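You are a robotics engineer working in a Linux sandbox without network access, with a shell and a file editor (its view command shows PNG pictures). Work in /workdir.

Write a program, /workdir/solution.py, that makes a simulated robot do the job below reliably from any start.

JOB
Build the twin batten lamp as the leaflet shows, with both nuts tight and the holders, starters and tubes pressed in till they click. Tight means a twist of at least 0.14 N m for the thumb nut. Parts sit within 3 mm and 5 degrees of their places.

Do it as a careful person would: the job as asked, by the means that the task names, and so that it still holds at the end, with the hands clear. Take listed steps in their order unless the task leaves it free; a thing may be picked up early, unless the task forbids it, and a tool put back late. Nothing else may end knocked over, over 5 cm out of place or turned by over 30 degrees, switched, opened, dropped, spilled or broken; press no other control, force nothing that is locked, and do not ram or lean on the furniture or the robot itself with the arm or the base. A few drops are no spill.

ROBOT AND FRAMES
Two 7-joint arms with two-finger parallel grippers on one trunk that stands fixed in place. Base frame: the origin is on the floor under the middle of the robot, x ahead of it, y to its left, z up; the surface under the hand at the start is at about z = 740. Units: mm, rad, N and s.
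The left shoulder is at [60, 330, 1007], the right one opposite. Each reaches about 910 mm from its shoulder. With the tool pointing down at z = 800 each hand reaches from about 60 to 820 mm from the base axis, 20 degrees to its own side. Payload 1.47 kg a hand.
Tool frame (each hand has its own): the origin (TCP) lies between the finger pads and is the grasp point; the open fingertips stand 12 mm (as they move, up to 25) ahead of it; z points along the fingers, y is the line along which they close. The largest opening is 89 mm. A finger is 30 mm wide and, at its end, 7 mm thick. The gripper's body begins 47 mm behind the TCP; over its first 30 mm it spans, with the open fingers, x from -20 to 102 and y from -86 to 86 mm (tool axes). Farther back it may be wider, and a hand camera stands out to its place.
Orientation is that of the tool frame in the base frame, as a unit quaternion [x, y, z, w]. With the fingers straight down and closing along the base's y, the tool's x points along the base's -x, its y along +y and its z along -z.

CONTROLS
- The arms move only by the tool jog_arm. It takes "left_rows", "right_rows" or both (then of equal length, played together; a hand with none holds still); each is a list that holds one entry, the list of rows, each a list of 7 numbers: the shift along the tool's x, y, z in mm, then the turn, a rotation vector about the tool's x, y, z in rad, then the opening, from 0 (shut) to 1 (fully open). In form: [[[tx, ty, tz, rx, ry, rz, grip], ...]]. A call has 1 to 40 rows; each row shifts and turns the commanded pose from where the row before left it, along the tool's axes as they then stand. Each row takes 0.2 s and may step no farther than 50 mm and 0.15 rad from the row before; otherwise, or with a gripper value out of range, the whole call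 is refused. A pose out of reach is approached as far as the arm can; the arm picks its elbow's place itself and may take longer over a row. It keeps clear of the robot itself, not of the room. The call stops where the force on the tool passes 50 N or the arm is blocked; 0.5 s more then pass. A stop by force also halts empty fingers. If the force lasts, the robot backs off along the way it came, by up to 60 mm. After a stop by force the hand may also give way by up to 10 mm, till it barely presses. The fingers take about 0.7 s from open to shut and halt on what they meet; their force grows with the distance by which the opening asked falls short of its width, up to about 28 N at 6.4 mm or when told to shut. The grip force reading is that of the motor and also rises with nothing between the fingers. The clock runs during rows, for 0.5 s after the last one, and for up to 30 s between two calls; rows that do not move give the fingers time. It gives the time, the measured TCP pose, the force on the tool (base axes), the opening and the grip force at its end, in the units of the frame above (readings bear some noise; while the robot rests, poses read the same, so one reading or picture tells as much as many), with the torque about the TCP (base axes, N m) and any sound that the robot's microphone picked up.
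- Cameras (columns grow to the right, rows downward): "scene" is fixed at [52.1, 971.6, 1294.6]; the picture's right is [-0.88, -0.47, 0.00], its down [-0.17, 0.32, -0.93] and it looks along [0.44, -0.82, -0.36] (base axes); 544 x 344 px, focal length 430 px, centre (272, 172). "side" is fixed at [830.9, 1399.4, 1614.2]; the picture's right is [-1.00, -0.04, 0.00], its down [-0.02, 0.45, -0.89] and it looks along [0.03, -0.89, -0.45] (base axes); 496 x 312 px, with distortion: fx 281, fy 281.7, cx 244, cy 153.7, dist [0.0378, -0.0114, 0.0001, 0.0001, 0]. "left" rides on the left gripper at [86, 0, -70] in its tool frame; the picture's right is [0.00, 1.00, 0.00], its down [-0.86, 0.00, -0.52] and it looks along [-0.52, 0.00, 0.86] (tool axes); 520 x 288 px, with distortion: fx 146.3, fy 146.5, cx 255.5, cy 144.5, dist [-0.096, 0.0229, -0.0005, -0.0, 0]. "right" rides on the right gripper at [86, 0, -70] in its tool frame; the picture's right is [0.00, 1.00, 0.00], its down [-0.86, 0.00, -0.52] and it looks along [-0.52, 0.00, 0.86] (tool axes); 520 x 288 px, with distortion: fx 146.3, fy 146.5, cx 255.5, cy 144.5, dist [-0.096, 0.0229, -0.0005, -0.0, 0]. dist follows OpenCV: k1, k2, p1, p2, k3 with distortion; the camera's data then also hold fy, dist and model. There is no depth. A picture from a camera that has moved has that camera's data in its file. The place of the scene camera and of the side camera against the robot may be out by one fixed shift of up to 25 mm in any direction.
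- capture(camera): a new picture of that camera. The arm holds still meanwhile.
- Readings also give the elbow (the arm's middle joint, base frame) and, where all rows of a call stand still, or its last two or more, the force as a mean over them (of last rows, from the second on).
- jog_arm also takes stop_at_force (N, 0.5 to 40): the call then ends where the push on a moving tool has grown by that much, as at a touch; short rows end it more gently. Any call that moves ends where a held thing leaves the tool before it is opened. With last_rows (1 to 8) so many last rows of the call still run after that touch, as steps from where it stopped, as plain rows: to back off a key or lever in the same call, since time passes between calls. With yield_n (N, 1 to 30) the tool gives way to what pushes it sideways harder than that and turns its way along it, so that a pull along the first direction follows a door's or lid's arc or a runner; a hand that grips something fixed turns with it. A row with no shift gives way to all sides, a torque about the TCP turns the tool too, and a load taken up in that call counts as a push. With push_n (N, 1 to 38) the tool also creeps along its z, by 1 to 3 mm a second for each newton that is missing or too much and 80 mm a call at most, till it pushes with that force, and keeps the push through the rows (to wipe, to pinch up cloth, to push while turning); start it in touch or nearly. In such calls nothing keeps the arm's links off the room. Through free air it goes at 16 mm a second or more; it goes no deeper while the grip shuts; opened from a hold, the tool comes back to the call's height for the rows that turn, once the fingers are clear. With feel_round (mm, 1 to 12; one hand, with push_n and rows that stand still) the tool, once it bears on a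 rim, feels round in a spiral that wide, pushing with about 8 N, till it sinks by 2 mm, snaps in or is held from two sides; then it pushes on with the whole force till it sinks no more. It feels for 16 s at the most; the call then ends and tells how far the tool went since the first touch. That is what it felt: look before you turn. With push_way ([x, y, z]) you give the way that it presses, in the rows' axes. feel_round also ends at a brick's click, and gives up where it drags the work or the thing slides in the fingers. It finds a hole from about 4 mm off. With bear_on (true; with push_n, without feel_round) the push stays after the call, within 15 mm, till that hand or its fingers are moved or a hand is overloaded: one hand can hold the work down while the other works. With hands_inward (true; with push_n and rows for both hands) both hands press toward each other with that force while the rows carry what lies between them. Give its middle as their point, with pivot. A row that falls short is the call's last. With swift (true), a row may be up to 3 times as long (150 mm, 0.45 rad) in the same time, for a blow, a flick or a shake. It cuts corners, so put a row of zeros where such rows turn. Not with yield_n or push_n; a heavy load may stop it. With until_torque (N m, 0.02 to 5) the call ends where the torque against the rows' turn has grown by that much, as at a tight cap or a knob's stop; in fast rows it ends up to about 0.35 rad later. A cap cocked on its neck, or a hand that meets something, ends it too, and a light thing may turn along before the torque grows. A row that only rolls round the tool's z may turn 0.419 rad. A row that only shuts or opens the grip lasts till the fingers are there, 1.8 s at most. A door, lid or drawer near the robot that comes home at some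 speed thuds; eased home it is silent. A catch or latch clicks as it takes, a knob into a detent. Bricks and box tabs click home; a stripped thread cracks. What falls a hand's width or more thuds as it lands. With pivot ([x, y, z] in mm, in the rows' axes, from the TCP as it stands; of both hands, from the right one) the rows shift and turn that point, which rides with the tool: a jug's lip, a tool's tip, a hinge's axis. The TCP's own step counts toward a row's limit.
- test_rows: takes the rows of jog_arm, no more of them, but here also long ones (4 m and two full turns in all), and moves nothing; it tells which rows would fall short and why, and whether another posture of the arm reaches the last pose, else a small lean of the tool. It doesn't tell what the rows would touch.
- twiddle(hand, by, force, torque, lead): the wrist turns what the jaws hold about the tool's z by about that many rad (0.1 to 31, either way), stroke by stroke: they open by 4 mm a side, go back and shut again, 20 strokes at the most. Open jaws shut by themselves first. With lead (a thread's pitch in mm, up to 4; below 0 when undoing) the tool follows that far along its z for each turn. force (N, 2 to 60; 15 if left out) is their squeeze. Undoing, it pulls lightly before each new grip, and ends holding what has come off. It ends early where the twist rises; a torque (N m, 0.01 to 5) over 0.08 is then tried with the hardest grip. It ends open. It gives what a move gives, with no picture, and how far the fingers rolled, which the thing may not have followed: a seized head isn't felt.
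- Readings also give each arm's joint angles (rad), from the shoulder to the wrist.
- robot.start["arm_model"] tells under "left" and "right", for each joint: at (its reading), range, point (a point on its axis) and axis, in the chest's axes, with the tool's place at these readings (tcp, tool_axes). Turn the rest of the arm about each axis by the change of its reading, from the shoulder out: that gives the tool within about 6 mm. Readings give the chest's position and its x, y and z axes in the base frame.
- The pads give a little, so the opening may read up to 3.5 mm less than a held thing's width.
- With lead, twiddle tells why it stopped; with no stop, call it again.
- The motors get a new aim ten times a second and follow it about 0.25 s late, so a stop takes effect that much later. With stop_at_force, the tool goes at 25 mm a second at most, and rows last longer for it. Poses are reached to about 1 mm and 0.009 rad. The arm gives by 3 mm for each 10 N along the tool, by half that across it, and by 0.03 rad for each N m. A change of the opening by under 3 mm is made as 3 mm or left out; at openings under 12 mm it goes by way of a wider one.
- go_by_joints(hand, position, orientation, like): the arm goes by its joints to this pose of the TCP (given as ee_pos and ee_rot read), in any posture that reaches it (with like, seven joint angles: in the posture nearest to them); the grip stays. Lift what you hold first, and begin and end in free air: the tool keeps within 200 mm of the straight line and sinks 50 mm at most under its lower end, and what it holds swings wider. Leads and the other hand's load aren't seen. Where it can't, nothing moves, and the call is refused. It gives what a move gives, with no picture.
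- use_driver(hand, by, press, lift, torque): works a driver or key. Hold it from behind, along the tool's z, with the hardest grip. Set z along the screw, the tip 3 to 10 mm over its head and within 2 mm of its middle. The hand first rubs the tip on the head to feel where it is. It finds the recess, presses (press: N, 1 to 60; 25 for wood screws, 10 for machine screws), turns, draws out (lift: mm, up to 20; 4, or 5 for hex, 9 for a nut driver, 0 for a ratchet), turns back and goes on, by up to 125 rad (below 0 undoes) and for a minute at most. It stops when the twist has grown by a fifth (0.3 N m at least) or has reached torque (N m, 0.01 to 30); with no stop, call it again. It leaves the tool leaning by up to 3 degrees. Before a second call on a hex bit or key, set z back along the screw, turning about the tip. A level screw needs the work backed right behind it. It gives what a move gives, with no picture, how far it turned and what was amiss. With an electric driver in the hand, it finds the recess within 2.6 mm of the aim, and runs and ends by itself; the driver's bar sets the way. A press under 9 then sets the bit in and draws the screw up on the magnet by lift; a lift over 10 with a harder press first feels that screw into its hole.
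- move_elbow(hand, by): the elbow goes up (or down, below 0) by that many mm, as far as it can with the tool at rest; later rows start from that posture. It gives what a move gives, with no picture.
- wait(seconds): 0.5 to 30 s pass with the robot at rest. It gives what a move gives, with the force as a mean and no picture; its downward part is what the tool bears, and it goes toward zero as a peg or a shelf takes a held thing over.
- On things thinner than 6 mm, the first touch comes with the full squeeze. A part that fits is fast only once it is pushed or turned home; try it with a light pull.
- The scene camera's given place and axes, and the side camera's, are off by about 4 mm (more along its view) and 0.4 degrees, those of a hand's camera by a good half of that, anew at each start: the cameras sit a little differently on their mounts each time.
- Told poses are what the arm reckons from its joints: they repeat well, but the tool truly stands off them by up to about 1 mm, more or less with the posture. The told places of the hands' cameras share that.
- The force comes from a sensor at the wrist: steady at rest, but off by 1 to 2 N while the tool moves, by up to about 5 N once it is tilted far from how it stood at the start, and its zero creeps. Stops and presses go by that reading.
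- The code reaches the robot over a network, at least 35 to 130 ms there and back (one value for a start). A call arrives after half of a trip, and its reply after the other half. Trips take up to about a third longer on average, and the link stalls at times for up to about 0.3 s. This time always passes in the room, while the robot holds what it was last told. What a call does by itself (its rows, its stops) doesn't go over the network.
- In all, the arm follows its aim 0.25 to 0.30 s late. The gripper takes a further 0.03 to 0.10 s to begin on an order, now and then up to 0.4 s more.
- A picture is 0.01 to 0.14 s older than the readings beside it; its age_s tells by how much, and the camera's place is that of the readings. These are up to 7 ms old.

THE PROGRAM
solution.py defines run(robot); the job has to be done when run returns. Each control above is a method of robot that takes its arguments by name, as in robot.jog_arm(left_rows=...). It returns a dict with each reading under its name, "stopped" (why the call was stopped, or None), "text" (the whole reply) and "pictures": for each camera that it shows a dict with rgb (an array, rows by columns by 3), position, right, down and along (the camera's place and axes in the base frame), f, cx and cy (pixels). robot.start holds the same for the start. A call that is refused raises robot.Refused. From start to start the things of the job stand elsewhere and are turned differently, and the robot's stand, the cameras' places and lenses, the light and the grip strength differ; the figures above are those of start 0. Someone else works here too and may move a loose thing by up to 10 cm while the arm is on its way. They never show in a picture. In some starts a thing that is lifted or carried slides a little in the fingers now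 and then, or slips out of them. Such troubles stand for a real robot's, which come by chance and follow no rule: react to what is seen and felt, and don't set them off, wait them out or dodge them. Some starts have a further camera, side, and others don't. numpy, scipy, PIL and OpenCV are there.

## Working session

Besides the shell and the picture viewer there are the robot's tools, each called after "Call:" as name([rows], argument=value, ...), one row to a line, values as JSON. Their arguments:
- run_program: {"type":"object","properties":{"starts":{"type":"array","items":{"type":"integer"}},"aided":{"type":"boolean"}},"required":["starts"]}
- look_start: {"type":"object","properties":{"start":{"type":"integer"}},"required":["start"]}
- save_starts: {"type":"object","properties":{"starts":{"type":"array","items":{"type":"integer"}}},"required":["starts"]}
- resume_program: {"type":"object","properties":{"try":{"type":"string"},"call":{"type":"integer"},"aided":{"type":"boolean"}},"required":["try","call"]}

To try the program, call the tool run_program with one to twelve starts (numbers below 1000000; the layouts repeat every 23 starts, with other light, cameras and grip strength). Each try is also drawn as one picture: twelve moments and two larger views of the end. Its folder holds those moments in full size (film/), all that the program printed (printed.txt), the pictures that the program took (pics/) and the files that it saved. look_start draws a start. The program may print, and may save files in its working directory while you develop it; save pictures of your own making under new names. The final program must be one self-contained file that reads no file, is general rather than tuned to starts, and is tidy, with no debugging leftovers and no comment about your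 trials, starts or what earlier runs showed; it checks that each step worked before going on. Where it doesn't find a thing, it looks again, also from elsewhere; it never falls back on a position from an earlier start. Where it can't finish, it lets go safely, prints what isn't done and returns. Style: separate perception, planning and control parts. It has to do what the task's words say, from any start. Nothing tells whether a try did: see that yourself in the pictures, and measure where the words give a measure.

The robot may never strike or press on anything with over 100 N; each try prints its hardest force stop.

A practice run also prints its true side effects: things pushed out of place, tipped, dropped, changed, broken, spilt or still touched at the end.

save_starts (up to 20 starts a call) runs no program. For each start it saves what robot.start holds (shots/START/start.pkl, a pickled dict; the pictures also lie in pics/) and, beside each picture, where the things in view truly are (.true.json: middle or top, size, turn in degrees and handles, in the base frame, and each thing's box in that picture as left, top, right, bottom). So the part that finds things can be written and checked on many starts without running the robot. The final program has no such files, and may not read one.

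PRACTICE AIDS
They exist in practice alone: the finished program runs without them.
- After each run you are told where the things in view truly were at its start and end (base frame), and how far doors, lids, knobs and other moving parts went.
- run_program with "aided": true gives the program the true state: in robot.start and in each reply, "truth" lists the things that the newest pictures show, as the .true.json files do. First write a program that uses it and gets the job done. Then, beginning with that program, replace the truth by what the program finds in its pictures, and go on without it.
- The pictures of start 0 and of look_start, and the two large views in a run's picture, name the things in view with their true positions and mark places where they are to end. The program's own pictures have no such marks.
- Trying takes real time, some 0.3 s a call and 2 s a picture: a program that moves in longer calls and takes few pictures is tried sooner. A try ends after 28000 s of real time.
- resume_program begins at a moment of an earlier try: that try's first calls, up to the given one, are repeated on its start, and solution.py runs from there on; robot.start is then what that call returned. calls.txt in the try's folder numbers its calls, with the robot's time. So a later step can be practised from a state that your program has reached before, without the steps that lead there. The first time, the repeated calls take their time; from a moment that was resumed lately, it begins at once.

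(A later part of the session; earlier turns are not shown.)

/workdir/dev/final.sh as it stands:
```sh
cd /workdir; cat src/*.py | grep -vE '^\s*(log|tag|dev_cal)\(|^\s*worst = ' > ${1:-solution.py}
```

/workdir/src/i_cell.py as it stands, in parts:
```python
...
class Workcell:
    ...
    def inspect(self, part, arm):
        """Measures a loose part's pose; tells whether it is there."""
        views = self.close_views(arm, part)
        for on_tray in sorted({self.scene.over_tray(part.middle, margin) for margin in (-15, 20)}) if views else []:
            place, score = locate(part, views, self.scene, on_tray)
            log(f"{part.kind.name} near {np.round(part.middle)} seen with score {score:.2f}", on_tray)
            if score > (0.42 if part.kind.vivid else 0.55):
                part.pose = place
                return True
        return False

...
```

Call:
run_program(starts=[102,103,104,105,106,130,108,109,110,111,112,115])

```text
start 102: the program ran to its end; ended at 1264 s after 562 calls; force stops 0; side effects: none; picture: runs/024_start102/film.png
truly, at the start (base frame, mm): lamp driver middle [502.0, 302.0, 767.0], turned -172.0 degrees; thumb nut middle [614.0, 352.0, 764.0], turned 21.0 degrees; thumb nut middle [698.0, 295.0, 764.0], turned 83.0 degrees; tube holder middle [489.0, 54.0, 761.0], turned -175.0 degrees; tube holder middle [489.0, -332.0, 761.0], turned 146.0 degrees; tube holder middle [519.0, -268.0, 761.0], turned 97.0 degrees; tube holder middle [463.0, -131.0, 752.0], turned -171.0 degrees; starter middle [736.0, -273.0, 765.0], turned 136.0 degrees; starter middle [705.0, -368.0, 765.0], turned 158.0 degrees; light tube middle [718.0, -40.0, 770.0], turned -90.0 degrees; light tube middle [770.0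, -40.0, 770.0], turned -90.0 degrees; batten tray middle [595.0, -40.0, 767.0], turned -90.0 degrees; batten kit board middle [650.0, -40.0, 755.0], turned -90.0 degrees
truly, at the end (base frame, mm): lamp driver middle [596.0, -41.0, 781.0], turned -90.0 degrees; thumb nut middle [596.0, -95.0, 790.0], turned 110.0 degrees; thumb nut middle [596.0, 13.0, 790.0], turned 82.0 degrees; tube holder middle [550.0, -194.0, 783.0], turned -91.0 degrees; tube holder middle [642.0, -194.0, 783.0], turned -92.0 degrees; tube holder middle [642.0, 112.0, 783.0], turned 90.0 degrees; tube holder middle [549.0, 112.0, 782.0], turned 90.0 degrees; starter middle [596.0, -153.0, 781.0], turned 90.0 degrees; starter middle [596.0, 71.0, 781.0], turned -89.0 degrees; light tube middle [550.0, -41.0, 795.0], turned 90.0 degrees; light tube middle [642.0, -41.0, 795.0], turned -90.0 degrees
Fitted: lamp driver.
Fitted: thumb nut.
Fitted: thumb nut.
Fitted: tube holder.
Fitted: tube holder.
Fitted: tube holder.
Fitted: tube holder.
Fitted: starter.
Fitted: starter.
Fitted: light tube.
Fitted: light tube.
The lamp is built.

start 103: the program ran to its end; ended at 1425 s after 707 calls; force stops 0; side effects: none; picture: runs/024_start103/film.png
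truly, at the start (base frame, mm): lamp driver middle [461.0, 274.0, 767.0], turned 20.0 degrees; thumb nut middle [558.0, 171.0, 764.0], turned -20.0 degrees; thumb nut middle [598.0, 334.0, 764.0], turned -155.0 degrees; tube holder middle [467.0, -408.0, 761.0], turned 76.0 degrees; tube holder middle [445.0, -368.0, 761.0], turned 160.0 degrees; tube holder middle [445.0, -334.0, 761.0], turned -155.0 degrees; tube holder middle [539.0, -429.0, 761.0], turned -61.0 degrees; starter middle [630.0, -316.0, 765.0], turned 145.0 degrees; starter middle [648.0, -264.0, 765.0], turned 67.0 degrees; light tube middle [668.0, -40.0, 770.0], turned -90.0 degrees; light tube middle [720.0, -40.0, 770.0], turned -90.0 degrees; batten tray middle [545.0, -40.0, 767.0], turned -90.0 degrees; batten kit board middle [600.0, -40.0, 755.0], turned -90.0 degrees; batten leaflet middle [872.0, -16.0, 873.0], turned -90.0 degrees
truly, at the end (base frame, mm): lamp driver middle [545.0, -40.0, 781.0], turned 90.0 degrees; thumb nut middle [545.0, 15.0, 790.0], turned 33.0 degrees; thumb nut middle [545.0, -93.0, 790.0], turned -177.0 degrees; tube holder middle [592.0, 114.0, 783.0], turned 90.0 degrees; tube holder middle [500.0, -192.0, 783.0], turned -91.0 degrees; tube holder middle [591.0, -192.0, 782.0], turned -90.0 degrees; tube holder middle [500.0, 114.0, 783.0], turned 90.0 degrees; starter middle [545.0, -151.0, 781.0], turned 90.0 degrees; starter middle [545.0, 73.0, 781.0], turned -90.0 degrees; light tube middle [499.0, -39.0, 795.0], turned 90.0 degrees; light tube middle [591.0, -39.0, 795.0], turned -90.0 degrees
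Fitted: lamp driver.
Fitted: thumb nut.
Fitted: thumb nut.
Fitted: tube holder.
Fitted: tube holder.
Fitted: tube holder.
Fitted: tube holder.
Fitted: starter.
Fitted: starter.
Fitted: light tube.
Setback: the right hand lost its part.
Fitted: light tube.
The lamp is built.

start 104: the program ran to its end; ended at 1582 s after 704 calls; force stops 0; side effects: none; picture: runs/024_start104/film.png
truly, at the start (base frame, mm): lamp driver middle [497.0, 354.0, 767.0], turned 140.0 degrees; thumb nut middle [688.0, 300.0, 763.0], turned 19.0 degrees; thumb nut middle [599.0, 229.0, 763.0], turned -178.0 degrees; tube holder middle [423.0, -83.0, 756.0], turned -180.0 degrees; tube holder middle [404.0, -252.0, 747.0], turned -74.0 degrees; tube holder middle [545.0, -468.0, 761.0], turned -62.0 degrees; tube holder middle [538.0, -336.0, 761.0], turned 70.0 degrees; starter middle [687.0, -276.0, 764.0], turned -156.0 degrees; starter middle [622.0, -287.0, 764.0], turned 107.0 degrees; light tube middle [668.0, -40.0, 770.0], turned -90.0 degrees; light tube middle [720.0, -40.0, 770.0], turned -90.0 degrees; batten tray middle [545.0, -40.0, 767.0], turned -90.0 degrees; batten kit board middle [600.0, -40.0, 755.0], turned -90.0 degrees
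truly, at the end (base frame, mm): lamp driver middle [546.0, -41.0, 781.0], turned -90.0 degrees; thumb nut middle [546.0, -95.0, 790.0], turned -179.0 degrees; thumb nut middle [546.0, 13.0, 790.0], turned 45.0 degrees; tube holder middle [500.0, -193.0, 783.0], turned 90.0 degrees; tube holder middle [500.0, 112.0, 783.0], turned 90.0 degrees; tube holder middle [592.0, -194.0, 783.0], turned -90.0 degrees; tube holder middle [592.0, 112.0, 783.0], turned 90.0 degrees; starter middle [546.0, -153.0, 781.0], turned 90.0 degrees; starter middle [546.0, 71.0, 781.0], turned 92.0 degrees; light tube middle [500.0, -41.0, 795.0], turned 90.0 degrees; light tube middle [592.0, -41.0, 795.0], turned -90.0 degrees
Fitted: lamp driver.
Fitted: thumb nut.
Fitted: thumb nut.
Fitted: tube holder.
Fitted: tube holder.
Fitted: tube holder.
Fitted: tube holder.
Setback: the starter sits badly in the fingers.
Fitted: starter.
Fitted: starter.
Fitted: light tube.
Fitted: light tube.
The lamp is built.

start 105: the program ran to its end; ended at 1228 s after 542 calls; force stops 0; side effects: none; picture: runs/024_start105/film.png
truly, at the start (base frame, mm): lamp driver middle [486.0, 317.0, 767.0], turned -132.0 degrees; thumb nut middle [564.0, 291.0, 763.0], turned 179.0 degrees; thumb nut middle [594.0, 416.0, 763.0], turned 146.0 degrees; tube holder middle [409.0, 59.0, 747.0], turned -20.0 degrees; tube holder middle [535.0, -243.0, 761.0], turned 78.0 degrees; tube holder middle [443.0, -29.0, 761.0], turned -144.0 degrees; tube holder middle [423.0, -373.0, 755.0], turned -153.0 degrees; starter middle [640.0, -200.0, 764.0], turned 153.0 degrees; starter middle [552.0, -328.0, 764.0], turned 175.0 degrees; light tube middle [668.0, 60.0, 770.0], turned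 -90.0 degrees; light tube middle [720.0, 60.0, 770.0], turned -90.0 degrees; batten tray middle [545.0, 60.0, 767.0], turned -90.0 degrees; batten kit board middle [600.0, 60.0, 755.0], turned -90.0 degrees
truly, at the end (base frame, mm): lamp driver middle [546.0, 59.0, 781.0], turned -90.0 degrees; thumb nut middle [546.0, 113.0, 790.0], turned 95.0 degrees; thumb nut middle [545.0, 5.0, 790.0], turned -131.0 degrees; tube holder middle [500.0, 213.0, 783.0], turned 90.0 degrees; tube holder middle [591.0, -94.0, 783.0], turned -90.0 degrees; tube holder middle [592.0, 212.0, 783.0], turned 90.0 degrees; tube holder middle [500.0, -93.0, 783.0], turned -91.0 degrees; starter middle [545.0, -53.0, 781.0], turned 90.0 degrees; starter middle [546.0, 171.0, 781.0], turned -90.0 degrees; light tube middle [591.0, 59.0, 795.0], turned -90.0 degrees; light tube middle [499.0, 59.0, 795.0], turned -90.0 degrees
Fitted: lamp driver.
Fitted: thumb nut.
Fitted: thumb nut.
Fitted: tube holder.
Fitted: tube holder.
Fitted: tube holder.
Fitted: tube holder.
Fitted: starter.
Setback: the right arm has no clear path.
Fitted: starter.
Fitted: light tube.
Fitted: light tube.
The lamp is built.

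start 106: the program ran to its end; ended at 1230 s after 529 calls; force stops 0; side effects: none; picture: runs/024_start106/film.png
truly, at the start (base frame, mm): lamp driver middle [467.0, 301.0, 764.0], turned -31.0 degrees; thumb nut middle [603.0, 285.0, 763.0], turned 116.0 degrees; thumb nut middle [656.0, 403.0, 763.0], turned -173.0 degrees; tube holder middle [458.0, -7.0, 747.0], turned -38.0 degrees; tube holder middle [475.0, -250.0, 757.0], turned -180.0 degrees; tube holder middle [456.0, -62.0, 747.0], turned -170.0 degrees; tube holder middle [503.0, -325.0, 761.0], turned 80.0 degrees; starter middle [630.0, -191.0, 764.0], turned 165.0 degrees; starter middle [681.0, -244.0, 764.0], turned 109.0 degrees; light tube middle [718.0, 10.0, 770.0], turned -90.0 degrees; light tube middle [770.0, 10.0, 770.0], turned -90.0 degrees; batten tray middle [595.0, 10.0, 767.0], turned -90.0 degrees; batten kit board middle [650.0, 10.0, 755.0], turned -90.0 degrees
truly, at the end (base frame, mm): lamp driver middle [596.0, 9.0, 781.0], turned 90.0 degrees; thumb nut middle [596.0, 64.0, 790.0], turned 105.0 degrees; thumb nut middle [596.0, -44.0, 790.0], turned 33.0 degrees; tube holder middle [550.0, 163.0, 782.0], turned 90.0 degrees; tube holder middle [642.0, -143.0, 783.0], turned -90.0 degrees; tube holder middle [642.0, 163.0, 783.0], turned 90.0 degrees; tube holder middle [550.0, -143.0, 783.0], turned -90.0 degrees; starter middle [596.0, 122.0, 781.0], turned -91.0 degrees; starter middle [596.0, -102.0, 781.0], turned 91.0 degrees; light tube middle [550.0, 10.0, 795.0], turned -90.0 degrees; light tube middle [642.0, 10.0, 795.0], turned -90.0 degrees
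Fitted: lamp driver.
Fitted: thumb nut.
Fitted: thumb nut.
Fitted: tube holder.
Fitted: tube holder.
Fitted: tube holder.
Fitted: tube holder.
Fitted: starter.
Fitted: starter.
Fitted: light tube.
Fitted: light tube.
The lamp is built.

start 130: the program ran to its end; ended at 1488 s after 638 calls; force stops 0; side effects: none; picture: runs/024_start130/film.png
truly, at the start (base frame, mm): lamp driver middle [514.0, 426.0, 767.0], turned -75.0 degrees; thumb nut middle [727.0, 294.0, 763.0], turned 8.0 degrees; thumb nut middle [679.0, 385.0, 763.0], turned -139.0 degrees; tube holder middle [541.0, -258.0, 761.0], turned 110.0 degrees; tube holder middle [428.0, -207.0, 758.0], turned -180.0 degrees; tube holder middle [463.0, -163.0, 761.0], turned -102.0 degrees; tube holder middle [440.0, -325.0, 761.0], turned 140.0 degrees; starter middle [572.0, -297.0, 764.0], turned 20.0 degrees; starter middle [575.0, -148.0, 764.0], turned 77.0 degrees; light tube middle [668.0, 60.0, 770.0], turned -90.0 degrees; light tube middle [720.0, 60.0, 770.0], turned -90.0 degrees; batten tray middle [545.0, 60.0, 767.0], turned -90.0 degrees; batten kit board middle [600.0, 60.0, 755.0], turned -90.0 degrees
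truly, at the end (base frame, mm): lamp driver middle [546.0, 60.0, 781.0], turned -90.0 degrees; thumb nut middle [545.0, 114.0, 790.0], turned 37.0 degrees; thumb nut middle [545.0, 6.0, 790.0], turned -123.0 degrees; tube holder middle [591.0, -93.0, 783.0], turned -90.0 degrees; tube holder middle [500.0, 213.0, 783.0], turned 89.0 degrees; tube holder middle [592.0, 213.0, 782.0], turned 90.0 degrees; tube holder middle [499.0, -93.0, 783.0], turned -91.0 degrees; starter middle [545.0, 172.0, 781.0], turned -90.0 degrees; starter middle [545.0, -52.0, 781.0], turned -89.0 degrees; light tube middle [499.0, 60.0, 795.0], turned -90.0 degrees; light tube middle [591.0, 60.0, 795.0], turned -90.0 degrees
Fitted: lamp driver.
Fitted: thumb nut.
Fitted: thumb nut.
Fitted: tube holder.
Fitted: tube holder.
Fitted: tube holder.
Fitted: tube holder.
Setback: the starter sits badly in the fingers.
Fitted: starter.
Fitted: starter.
Fitted: light tube.
Fitted: light tube.
The lamp is built.

start 108: the program ran to its end; ended at 1187 s after 517 calls; force stops 0; side effects: none; picture: runs/024_start108/film.png
truly, at the start (base frame, mm): lamp driver middle [564.0, 406.0, 767.0], turned -176.0 degrees; thumb nut middle [647.0, 515.0, 763.0], turned -168.0 degrees; thumb nut middle [747.0, 495.0, 763.0], turned -116.0 degrees; tube holder middle [503.0, -86.0, 747.0], turned 157.0 degrees; tube holder middle [566.0, -168.0, 761.0], turned -96.0 degrees; tube holder middle [542.0, -26.0, 761.0], turned -113.0 degrees; tube holder middle [512.0, -216.0, 747.0], turned 36.0 degrees; starter middle [763.0, -180.0, 764.0], turned -128.0 degrees; starter middle [687.0, -236.0, 764.0], turned -2.0 degrees; light tube middle [768.0, 110.0, 770.0], turned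 -90.0 degrees; light tube middle [820.0, 110.0, 770.0], turned -90.0 degrees; batten tray middle [645.0, 110.0, 767.0], turned -90.0 degrees; batten kit board middle [700.0, 110.0, 755.0], turned -90.0 degrees
truly, at the end (base frame, mm): lamp driver middle [646.0, 110.0, 781.0], turned 90.0 degrees; thumb nut middle [646.0, 164.0, 790.0], turned 60.0 degrees; thumb nut middle [646.0, 56.0, 790.0], turned -172.0 degrees; tube holder middle [692.0, -43.0, 782.0], turned -91.0 degrees; tube holder middle [692.0, 263.0, 783.0], turned 90.0 degrees; tube holder middle [600.0, 263.0, 783.0], turned 91.0 degrees; tube holder middle [600.0, -43.0, 783.0], turned -90.0 degrees; starter middle [646.0, 222.0, 781.0], turned -90.0 degrees; starter middle [646.0, -2.0, 781.0], turned -90.0 degrees; light tube middle [600.0, 110.0, 795.0], turned -90.0 degrees; light tube middle [692.0, 110.0, 795.0], turned -90.0 degrees
Fitted: lamp driver.
Fitted: thumb nut.
Fitted: thumb nut.
Fitted: tube holder.
Fitted: tube holder.
Fitted: tube holder.
Fitted: tube holder.
Fitted: starter.
Fitted: starter.
Fitted: light tube.
Fitted: light tube.
The lamp is built.

start 109: the program ran to its end; ended at 1293 s after 558 calls; force stops 0; side effects: none; picture: runs/024_start109/film.png
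truly, at the start (base frame, mm): lamp driver middle [418.0, 437.0, 764.0], turned -40.0 degrees; thumb nut middle [641.0, 365.0, 764.0], turned -95.0 degrees; thumb nut middle [701.0, 365.0, 764.0], turned 143.0 degrees; tube holder middle [411.0, 55.0, 747.0], turned 1.0 degrees; tube holder middle [469.0, -177.0, 761.0], turned -80.0 degrees; tube holder middle [398.0, -189.0, 747.0], turned -141.0 degrees; tube holder middle [459.0, -296.0, 761.0], turned 140.0 degrees; starter middle [623.0, -200.0, 765.0], turned 94.0 degrees; starter middle [694.0, -195.0, 765.0], turned 173.0 degrees; light tube middle [668.0, 110.0, 770.0], turned -90.0 degrees; light tube middle [720.0, 110.0, 770.0], turned -90.0 degrees; batten tray middle [545.0, 110.0, 767.0], turned -90.0 degrees; batten kit board middle [600.0, 110.0, 755.0], turned -90.0 degrees; batten leaflet middle [870.0, 110.0, 873.0], turned -90.0 degrees
truly, at the end (base frame, mm): lamp driver middle [545.0, 110.0, 781.0], turned -90.0 degrees; thumb nut middle [545.0, 164.0, 790.0], turned 48.0 degrees; thumb nut middle [545.0, 56.0, 790.0], turned -131.0 degrees; tube holder middle [500.0, 263.0, 783.0], turned 90.0 degrees; tube holder middle [592.0, -43.0, 783.0], turned -90.0 degrees; tube holder middle [592.0, 263.0, 783.0], turned 90.0 degrees; tube holder middle [500.0, -43.0, 783.0], turned -90.0 degrees; starter middle [545.0, -2.0, 781.0], turned -90.0 degrees; starter middle [545.0, 222.0, 781.0], turned -90.0 degrees; light tube middle [499.0, 110.0, 795.0], turned -90.0 degrees; light tube middle [591.0, 110.0, 795.0], turned -90.0 degrees
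Fitted: lamp driver.
Fitted: thumb nut.
Fitted: thumb nut.
Fitted: tube holder.
Fitted: tube holder.
Fitted: tube holder.
Fitted: tube holder.
Setback: the right hand lost its part.
Fitted: starter.
Fitted: starter.
Fitted: light tube.
Fitted: light tube.
The lamp is built.

start 110: the program ran to its end; ended at 1430 s after 586 calls; force stops 0; side effects: none; picture: runs/024_start110/film.png
truly, at the start (base frame, mm): lamp driver middle [544.0, 403.0, 767.0], turned 14.0 degrees; thumb nut middle [752.0, 306.0, 764.0], turned -174.0 degrees; thumb nut middle [687.0, 383.0, 764.0], turned -143.0 degrees; tube holder middle [496.0, -89.0, 761.0], turned -157.0 degrees; tube holder middle [464.0, -247.0, 753.0], turned -165.0 degrees; tube holder middle [457.0, -154.0, 747.0], turned -99.0 degrees; tube holder middle [491.0, -192.0, 761.0], turned -157.0 degrees; starter middle [668.0, -212.0, 765.0], turned 150.0 degrees; starter middle [664.0, -341.0, 765.0], turned -156.0 degrees; light tube middle [718.0, 10.0, 770.0], turned -90.0 degrees; light tube middle [770.0, 10.0, 770.0], turned -90.0 degrees; batten tray middle [595.0, 10.0, 767.0], turned -90.0 degrees; batten kit board middle [650.0, 10.0, 755.0], turned -90.0 degrees
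truly, at the end (base frame, mm): lamp driver middle [595.0, 9.0, 781.0], turned -90.0 degrees; thumb nut middle [596.0, -44.0, 790.0], turned -131.0 degrees; thumb nut middle [596.0, 64.0, 790.0], turned 48.0 degrees; tube holder middle [642.0, 163.0, 783.0], turned 90.0 degrees; tube holder middle [550.0, 163.0, 783.0], turned 91.0 degrees; tube holder middle [642.0, -143.0, 783.0], turned -90.0 degrees; tube holder middle [550.0, -143.0, 782.0], turned -91.0 degrees; starter middle [596.0, 122.0, 781.0], turned -91.0 degrees; starter middle [596.0, -102.0, 781.0], turned 90.0 degrees; light tube middle [550.0, 10.0, 795.0], turned 90.0 degrees; light tube middle [642.0, 10.0, 795.0], turned -90.0 degrees
Fitted: lamp driver.
Fitted: thumb nut.
Fitted: thumb nut.
Fitted: tube holder.
Fitted: tube holder.
Fitted: tube holder.
Fitted: tube holder.
Setback: the starter is not where it was.
Fitted: starter.
Fitted: starter.
Fitted: light tube.
Fitted: light tube.
The lamp is built.

start 111: the program ran to its end; ended at 1295 s after 581 calls; force stops 0; side effects: none; picture: runs/024_start111/film.png
truly, at the start (base frame, mm): lamp driver middle [507.0, 135.0, 762.0], turned 56.0 degrees; thumb nut middle [751.0, 294.0, 763.0], turned 52.0 degrees; thumb nut middle [708.0, 370.0, 763.0], turned 124.0 degrees; tube holder middle [549.0, -312.0, 761.0], turned -157.0 degrees; tube holder middle [516.0, -84.0, 753.0], turned -157.0 degrees; tube holder middle [570.0, -373.0, 761.0], turned 87.0 degrees; tube holder middle [546.0, -137.0, 761.0], turned -160.0 degrees; starter middle [750.0, -353.0, 764.0], turned 137.0 degrees; starter middle [683.0, -213.0, 764.0], turned 92.0 degrees; light tube middle [768.0, 10.0, 770.0], turned -90.0 degrees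; light tube middle [820.0, 10.0, 770.0], turned -90.0 degrees; batten tray middle [645.0, 10.0, 767.0], turned -90.0 degrees; batten kit board middle [700.0, 10.0, 755.0], turned -90.0 degrees
truly, at the end (base frame, mm): lamp driver middle [646.0, 10.0, 781.0], turned -90.0 degrees; thumb nut middle [645.0, 64.0, 790.0], turned 104.0 degrees; thumb nut middle [645.0, -44.0, 790.0], turned 90.0 degrees; tube holder middle [691.0, -143.0, 783.0], turned -91.0 degrees; tube holder middle [600.0, 163.0, 783.0], turned 91.0 degrees; tube holder middle [599.0, -143.0, 783.0], turned -90.0 degrees; tube holder middle [692.0, 163.0, 783.0], turned 90.0 degrees; starter middle [646.0, 122.0, 781.0], turned -90.0 degrees; starter middle [645.0, -102.0, 781.0], turned -90.0 degrees; light tube middle [599.0, 10.0, 795.0], turned -90.0 degrees; light tube middle [691.0, 10.0, 795.0], turned -90.0 degrees
Fitted: lamp driver.
Fitted: thumb nut.
Fitted: thumb nut.
Fitted: tube holder.
Fitted: tube holder.
Fitted: tube holder.
Setback: the right arm was stopped: stopped (right hand): the held thing left the tool; the commanded pose is now the measured one.
Setback: the tube holder is not where it was.
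Fitted: tube holder.
Fitted: starter.
Fitted: starter.
Fitted: light tube.
Fitted: light tube.
The lamp is built.

start 112: the program ran to its end; ended at 1642 s after 767 calls; force stops 0; side effects: none; picture: runs/024_start112/film.png
truly, at the start (base frame, mm): lamp driver middle [517.0, 250.0, 767.0], turned 36.0 degrees; thumb nut middle [766.0, 249.0, 764.0], turned -139.0 degrees; thumb nut middle [654.0, 246.0, 764.0], turned 145.0 degrees; tube holder middle [461.0, -80.0, 747.0], turned -46.0 degrees; tube holder middle [456.0, -196.0, 747.0], turned -85.0 degrees; tube holder middle [581.0, -318.0, 761.0], turned -92.0 degrees; tube holder middle [511.0, -247.0, 761.0], turned -123.0 degrees; starter middle [734.0, -308.0, 765.0], turned 141.0 degrees; starter middle [651.0, -212.0, 765.0], turned 173.0 degrees; light tube middle [718.0, 10.0, 770.0], turned -90.0 degrees; light tube middle [770.0, 10.0, 770.0], turned -90.0 degrees; batten tray middle [595.0, 10.0, 767.0], turned -90.0 degrees; batten kit board middle [650.0, 10.0, 755.0], turned -90.0 degrees
truly, at the end (base frame, mm): lamp driver middle [596.0, 10.0, 781.0], turned -90.0 degrees; thumb nut middle [596.0, -44.0, 790.0], turned -126.0 degrees; thumb nut middle [596.0, 64.0, 790.0], turned 95.0 degrees; tube holder middle [550.0, 163.0, 783.0], turned 89.0 degrees; tube holder middle [550.0, -143.0, 783.0], turned -90.0 degrees; tube holder middle [642.0, -143.0, 783.0], turned -92.0 degrees; tube holder middle [642.0, 163.0, 783.0], turned -90.0 degrees; starter middle [596.0, -102.0, 781.0], turned 90.0 degrees; starter middle [596.0, 122.0, 781.0], turned 90.0 degrees; light tube middle [550.0, 10.0, 795.0], turned -90.0 degrees; light tube middle [642.0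, 10.0, 795.0], turned -90.0 degrees
Fitted: lamp driver.
Fitted: thumb nut.
Fitted: thumb nut.
Fitted: tube holder.
Fitted: tube holder.
Setback: the right arm was stopped: stopped (right hand): the held thing left the tool; the commanded pose is now the measured one.
Fitted: tube holder.
Setback: the right arm was stopped: stopped (right hand): the held thing left the tool; the commanded pose is now the measured one.
Setback: the right arm was stopped: stopped (right hand): the held thing left the tool; the commanded pose is now the measured one.
Fitted: tube holder.
Fitted: starter.
Fitted: starter.
Fitted: light tube.
Setback: the left hand lost its part.
Fitted: light tube.
The lamp is built.

start 115: the program ran to its end; ended at 1460 s after 655 calls; force stops 0; side effects: none; picture: runs/024_start115/film.png
truly, at the start (base frame, mm): lamp driver middle [416.0, 386.0, 764.0], turned 149.0 degrees; thumb nut middle [584.0, 476.0, 764.0], turned 110.0 degrees; thumb nut middle [620.0, 369.0, 764.0], turned 58.0 degrees; tube holder middle [404.0, -128.0, 747.0], turned 40.0 degrees; tube holder middle [441.0, -359.0, 761.0], turned 124.0 degrees; tube holder middle [461.0, -311.0, 761.0], turned 52.0 degrees; tube holder middle [421.0, -169.0, 747.0], turned -89.0 degrees; starter middle [648.0, -281.0, 765.0], turned -117.0 degrees; starter middle [686.0, -190.0, 765.0], turned -141.0 degrees; light tube middle [668.0, 60.0, 770.0], turned -90.0 degrees; light tube middle [720.0, 60.0, 770.0], turned -90.0 degrees; batten tray middle [545.0, 60.0, 767.0], turned -90.0 degrees; batten kit board middle [600.0, 60.0, 755.0], turned -90.0 degrees
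truly, at the end (base frame, mm): lamp driver middle [545.0, 61.0, 781.0], turned -90.0 degrees; thumb nut middle [545.0, 114.0, 790.0], turned 87.0 degrees; thumb nut middle [545.0, 6.0, 790.0], turned -158.0 degrees; tube holder middle [500.0, 213.0, 783.0], turned 90.0 degrees; tube holder middle [500.0, -93.0, 783.0], turned -91.0 degrees; tube holder middle [592.0, -93.0, 783.0], turned -90.0 degrees; tube holder middle [592.0, 213.0, 783.0], turned 90.0 degrees; starter middle [545.0, -52.0, 781.0], turned -91.0 degrees; starter middle [545.0, 172.0, 781.0], turned 91.0 degrees; light tube middle [499.0, 60.0, 795.0], turned -90.0 degrees; light tube middle [591.0, 60.0, 795.0], turned -90.0 degrees
Setback: the left arm was stopped: stopped (left hand): the held thing left the tool; the commanded pose is now the measured one.
Fitted: lamp driver.
Fitted: thumb nut.
Setback: the left arm was stopped: stopped (left hand): the held thing left the tool; the commanded pose is now the measured one.
Fitted: thumb nut.
Fitted: tube holder.
Fitted: tube holder.
Fitted: tube holder.
Fitted: tube holder.
Fitted: starter.
Fitted: starter.
Fitted: light tube.
Fitted: light tube.
The lamp is built.
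```

```bash
cd /workdir && sh dev/final.sh && python3 dev/lint.py; awk '/== light tube/{n++} n>=2' runs/024_start103/log.txt | sed 's/seen with score//; s/light tube //; s/ t[0-9]* / /' | cut -c1-80 | grep -v " 0.00 " | head -30; echo; grep -h "SOUND\|RECOUNT\|blocked\|CRASH" runs/024_*/log.txt | cut -d' ' -f3- | cut -c1-50 | sort | uniq -c; grep -h "pressed home" runs/024_*/log.txt | cut -d' ' -f5 | sort | uniq -c;  grep -h END runs/024_*/log.txt | cut -d' ' -f5 | sort -n | tail -1; grep "==" runs/024_start104/log.txt | cut -d' ' -f4-9 | cut -c1-32 | tr '\n' ';'
```

```text
unused ['__doc__'] []
647 == right (46.0, 0, 27) 16 34 [720.2  -40.05 769.6 ]
650 pre 0.88 [0.54 1.09 0.01]
655 SETBACK the right hand lost its part
671 follow 0.88 [0.43 0.53 0.2 ]
675 near [720. -40. 770.]  0.87 False
675 == right (46.0, 0, 27) 16 34 [721.15 -43.58 769.44]
681 pre 0.87 [0.05 0.86 0.03]
686 gauge 0.82 [ 0.45 -0.52 -1.81 -2.06 -0.01 -0.17] None
689 tray 0.97 [ 0.9   0.18 -0.09  0.  ]
691 touch [0. 0. 0.] [-0.62  0.01  0.57]
697 force [26.9   5.01  7.18]
698 pressed True [0.04 0.44 0.91]
705 check 0.79 None
707 END real 2681

      1 SOUND heard: thud
      2 True
3104
lamp driver left (0, 0, 0);thumb nut left (0, 54.0, 3.0);thumb nut left (0, -54.0, 3.0);tube holder left (-46.0, -153.0,;tube holder left (-46.0, 153.0, ;tube holder right (46.0, -153.0,;tube holder right None 50 68;tube holder left (46.0, 153.0, 0;starter right (0, 112.0, 0) 21;starter right None 21 39 [;starter left (0, -112.0, 0) 21;starter right None 21 32 [;starter left None 21 39 [356.05;starter left (0, 112.0, 0) 21;light tube right (-46.0, 0, 27);light tube right (46.0, 0, 27);
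```

```bash
cd /workdir && ls -la && wc -l solution.py && python3 dev/lint.py; md5sum solution.py; grep -n -i -E "open\(|imwrite|np\.save|pickle|truth|debug|hook|TODO" solution.py | head -20
```

```text
total 140
drwxr-xr-x   9 agent agent  4096 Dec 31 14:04 .
drwxr-xr-x  22 root  root   4096 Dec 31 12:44 ..
drwxr-xr-x  25 agent agent  4096 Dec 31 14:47 data
drwxr-xr-x   2 agent agent  4096 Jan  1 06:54 dev
-rw-r--r--   1 agent agent   578 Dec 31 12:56 dump.py
-rw-r--r--   1 agent agent   513 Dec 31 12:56 dump2.py
drwxr-xr-x   2 agent agent  4096 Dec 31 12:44 pics
drwxr-xr-x 158 agent agent  4096 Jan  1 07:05 runs
drwxr-xr-x  25 agent agent  4096 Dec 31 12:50 shots
-rw-r--r--   1 agent agent 97158 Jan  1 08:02 solution.py
drwxr-xr-x   2 agent agent  4096 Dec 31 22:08 src
drwxr-xr-x   3 agent agent  4096 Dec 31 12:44 start0
2009 solution.py
unused ['__doc__'] []
6262a6052b40256c331ea91e3b66fc72  solution.py
```

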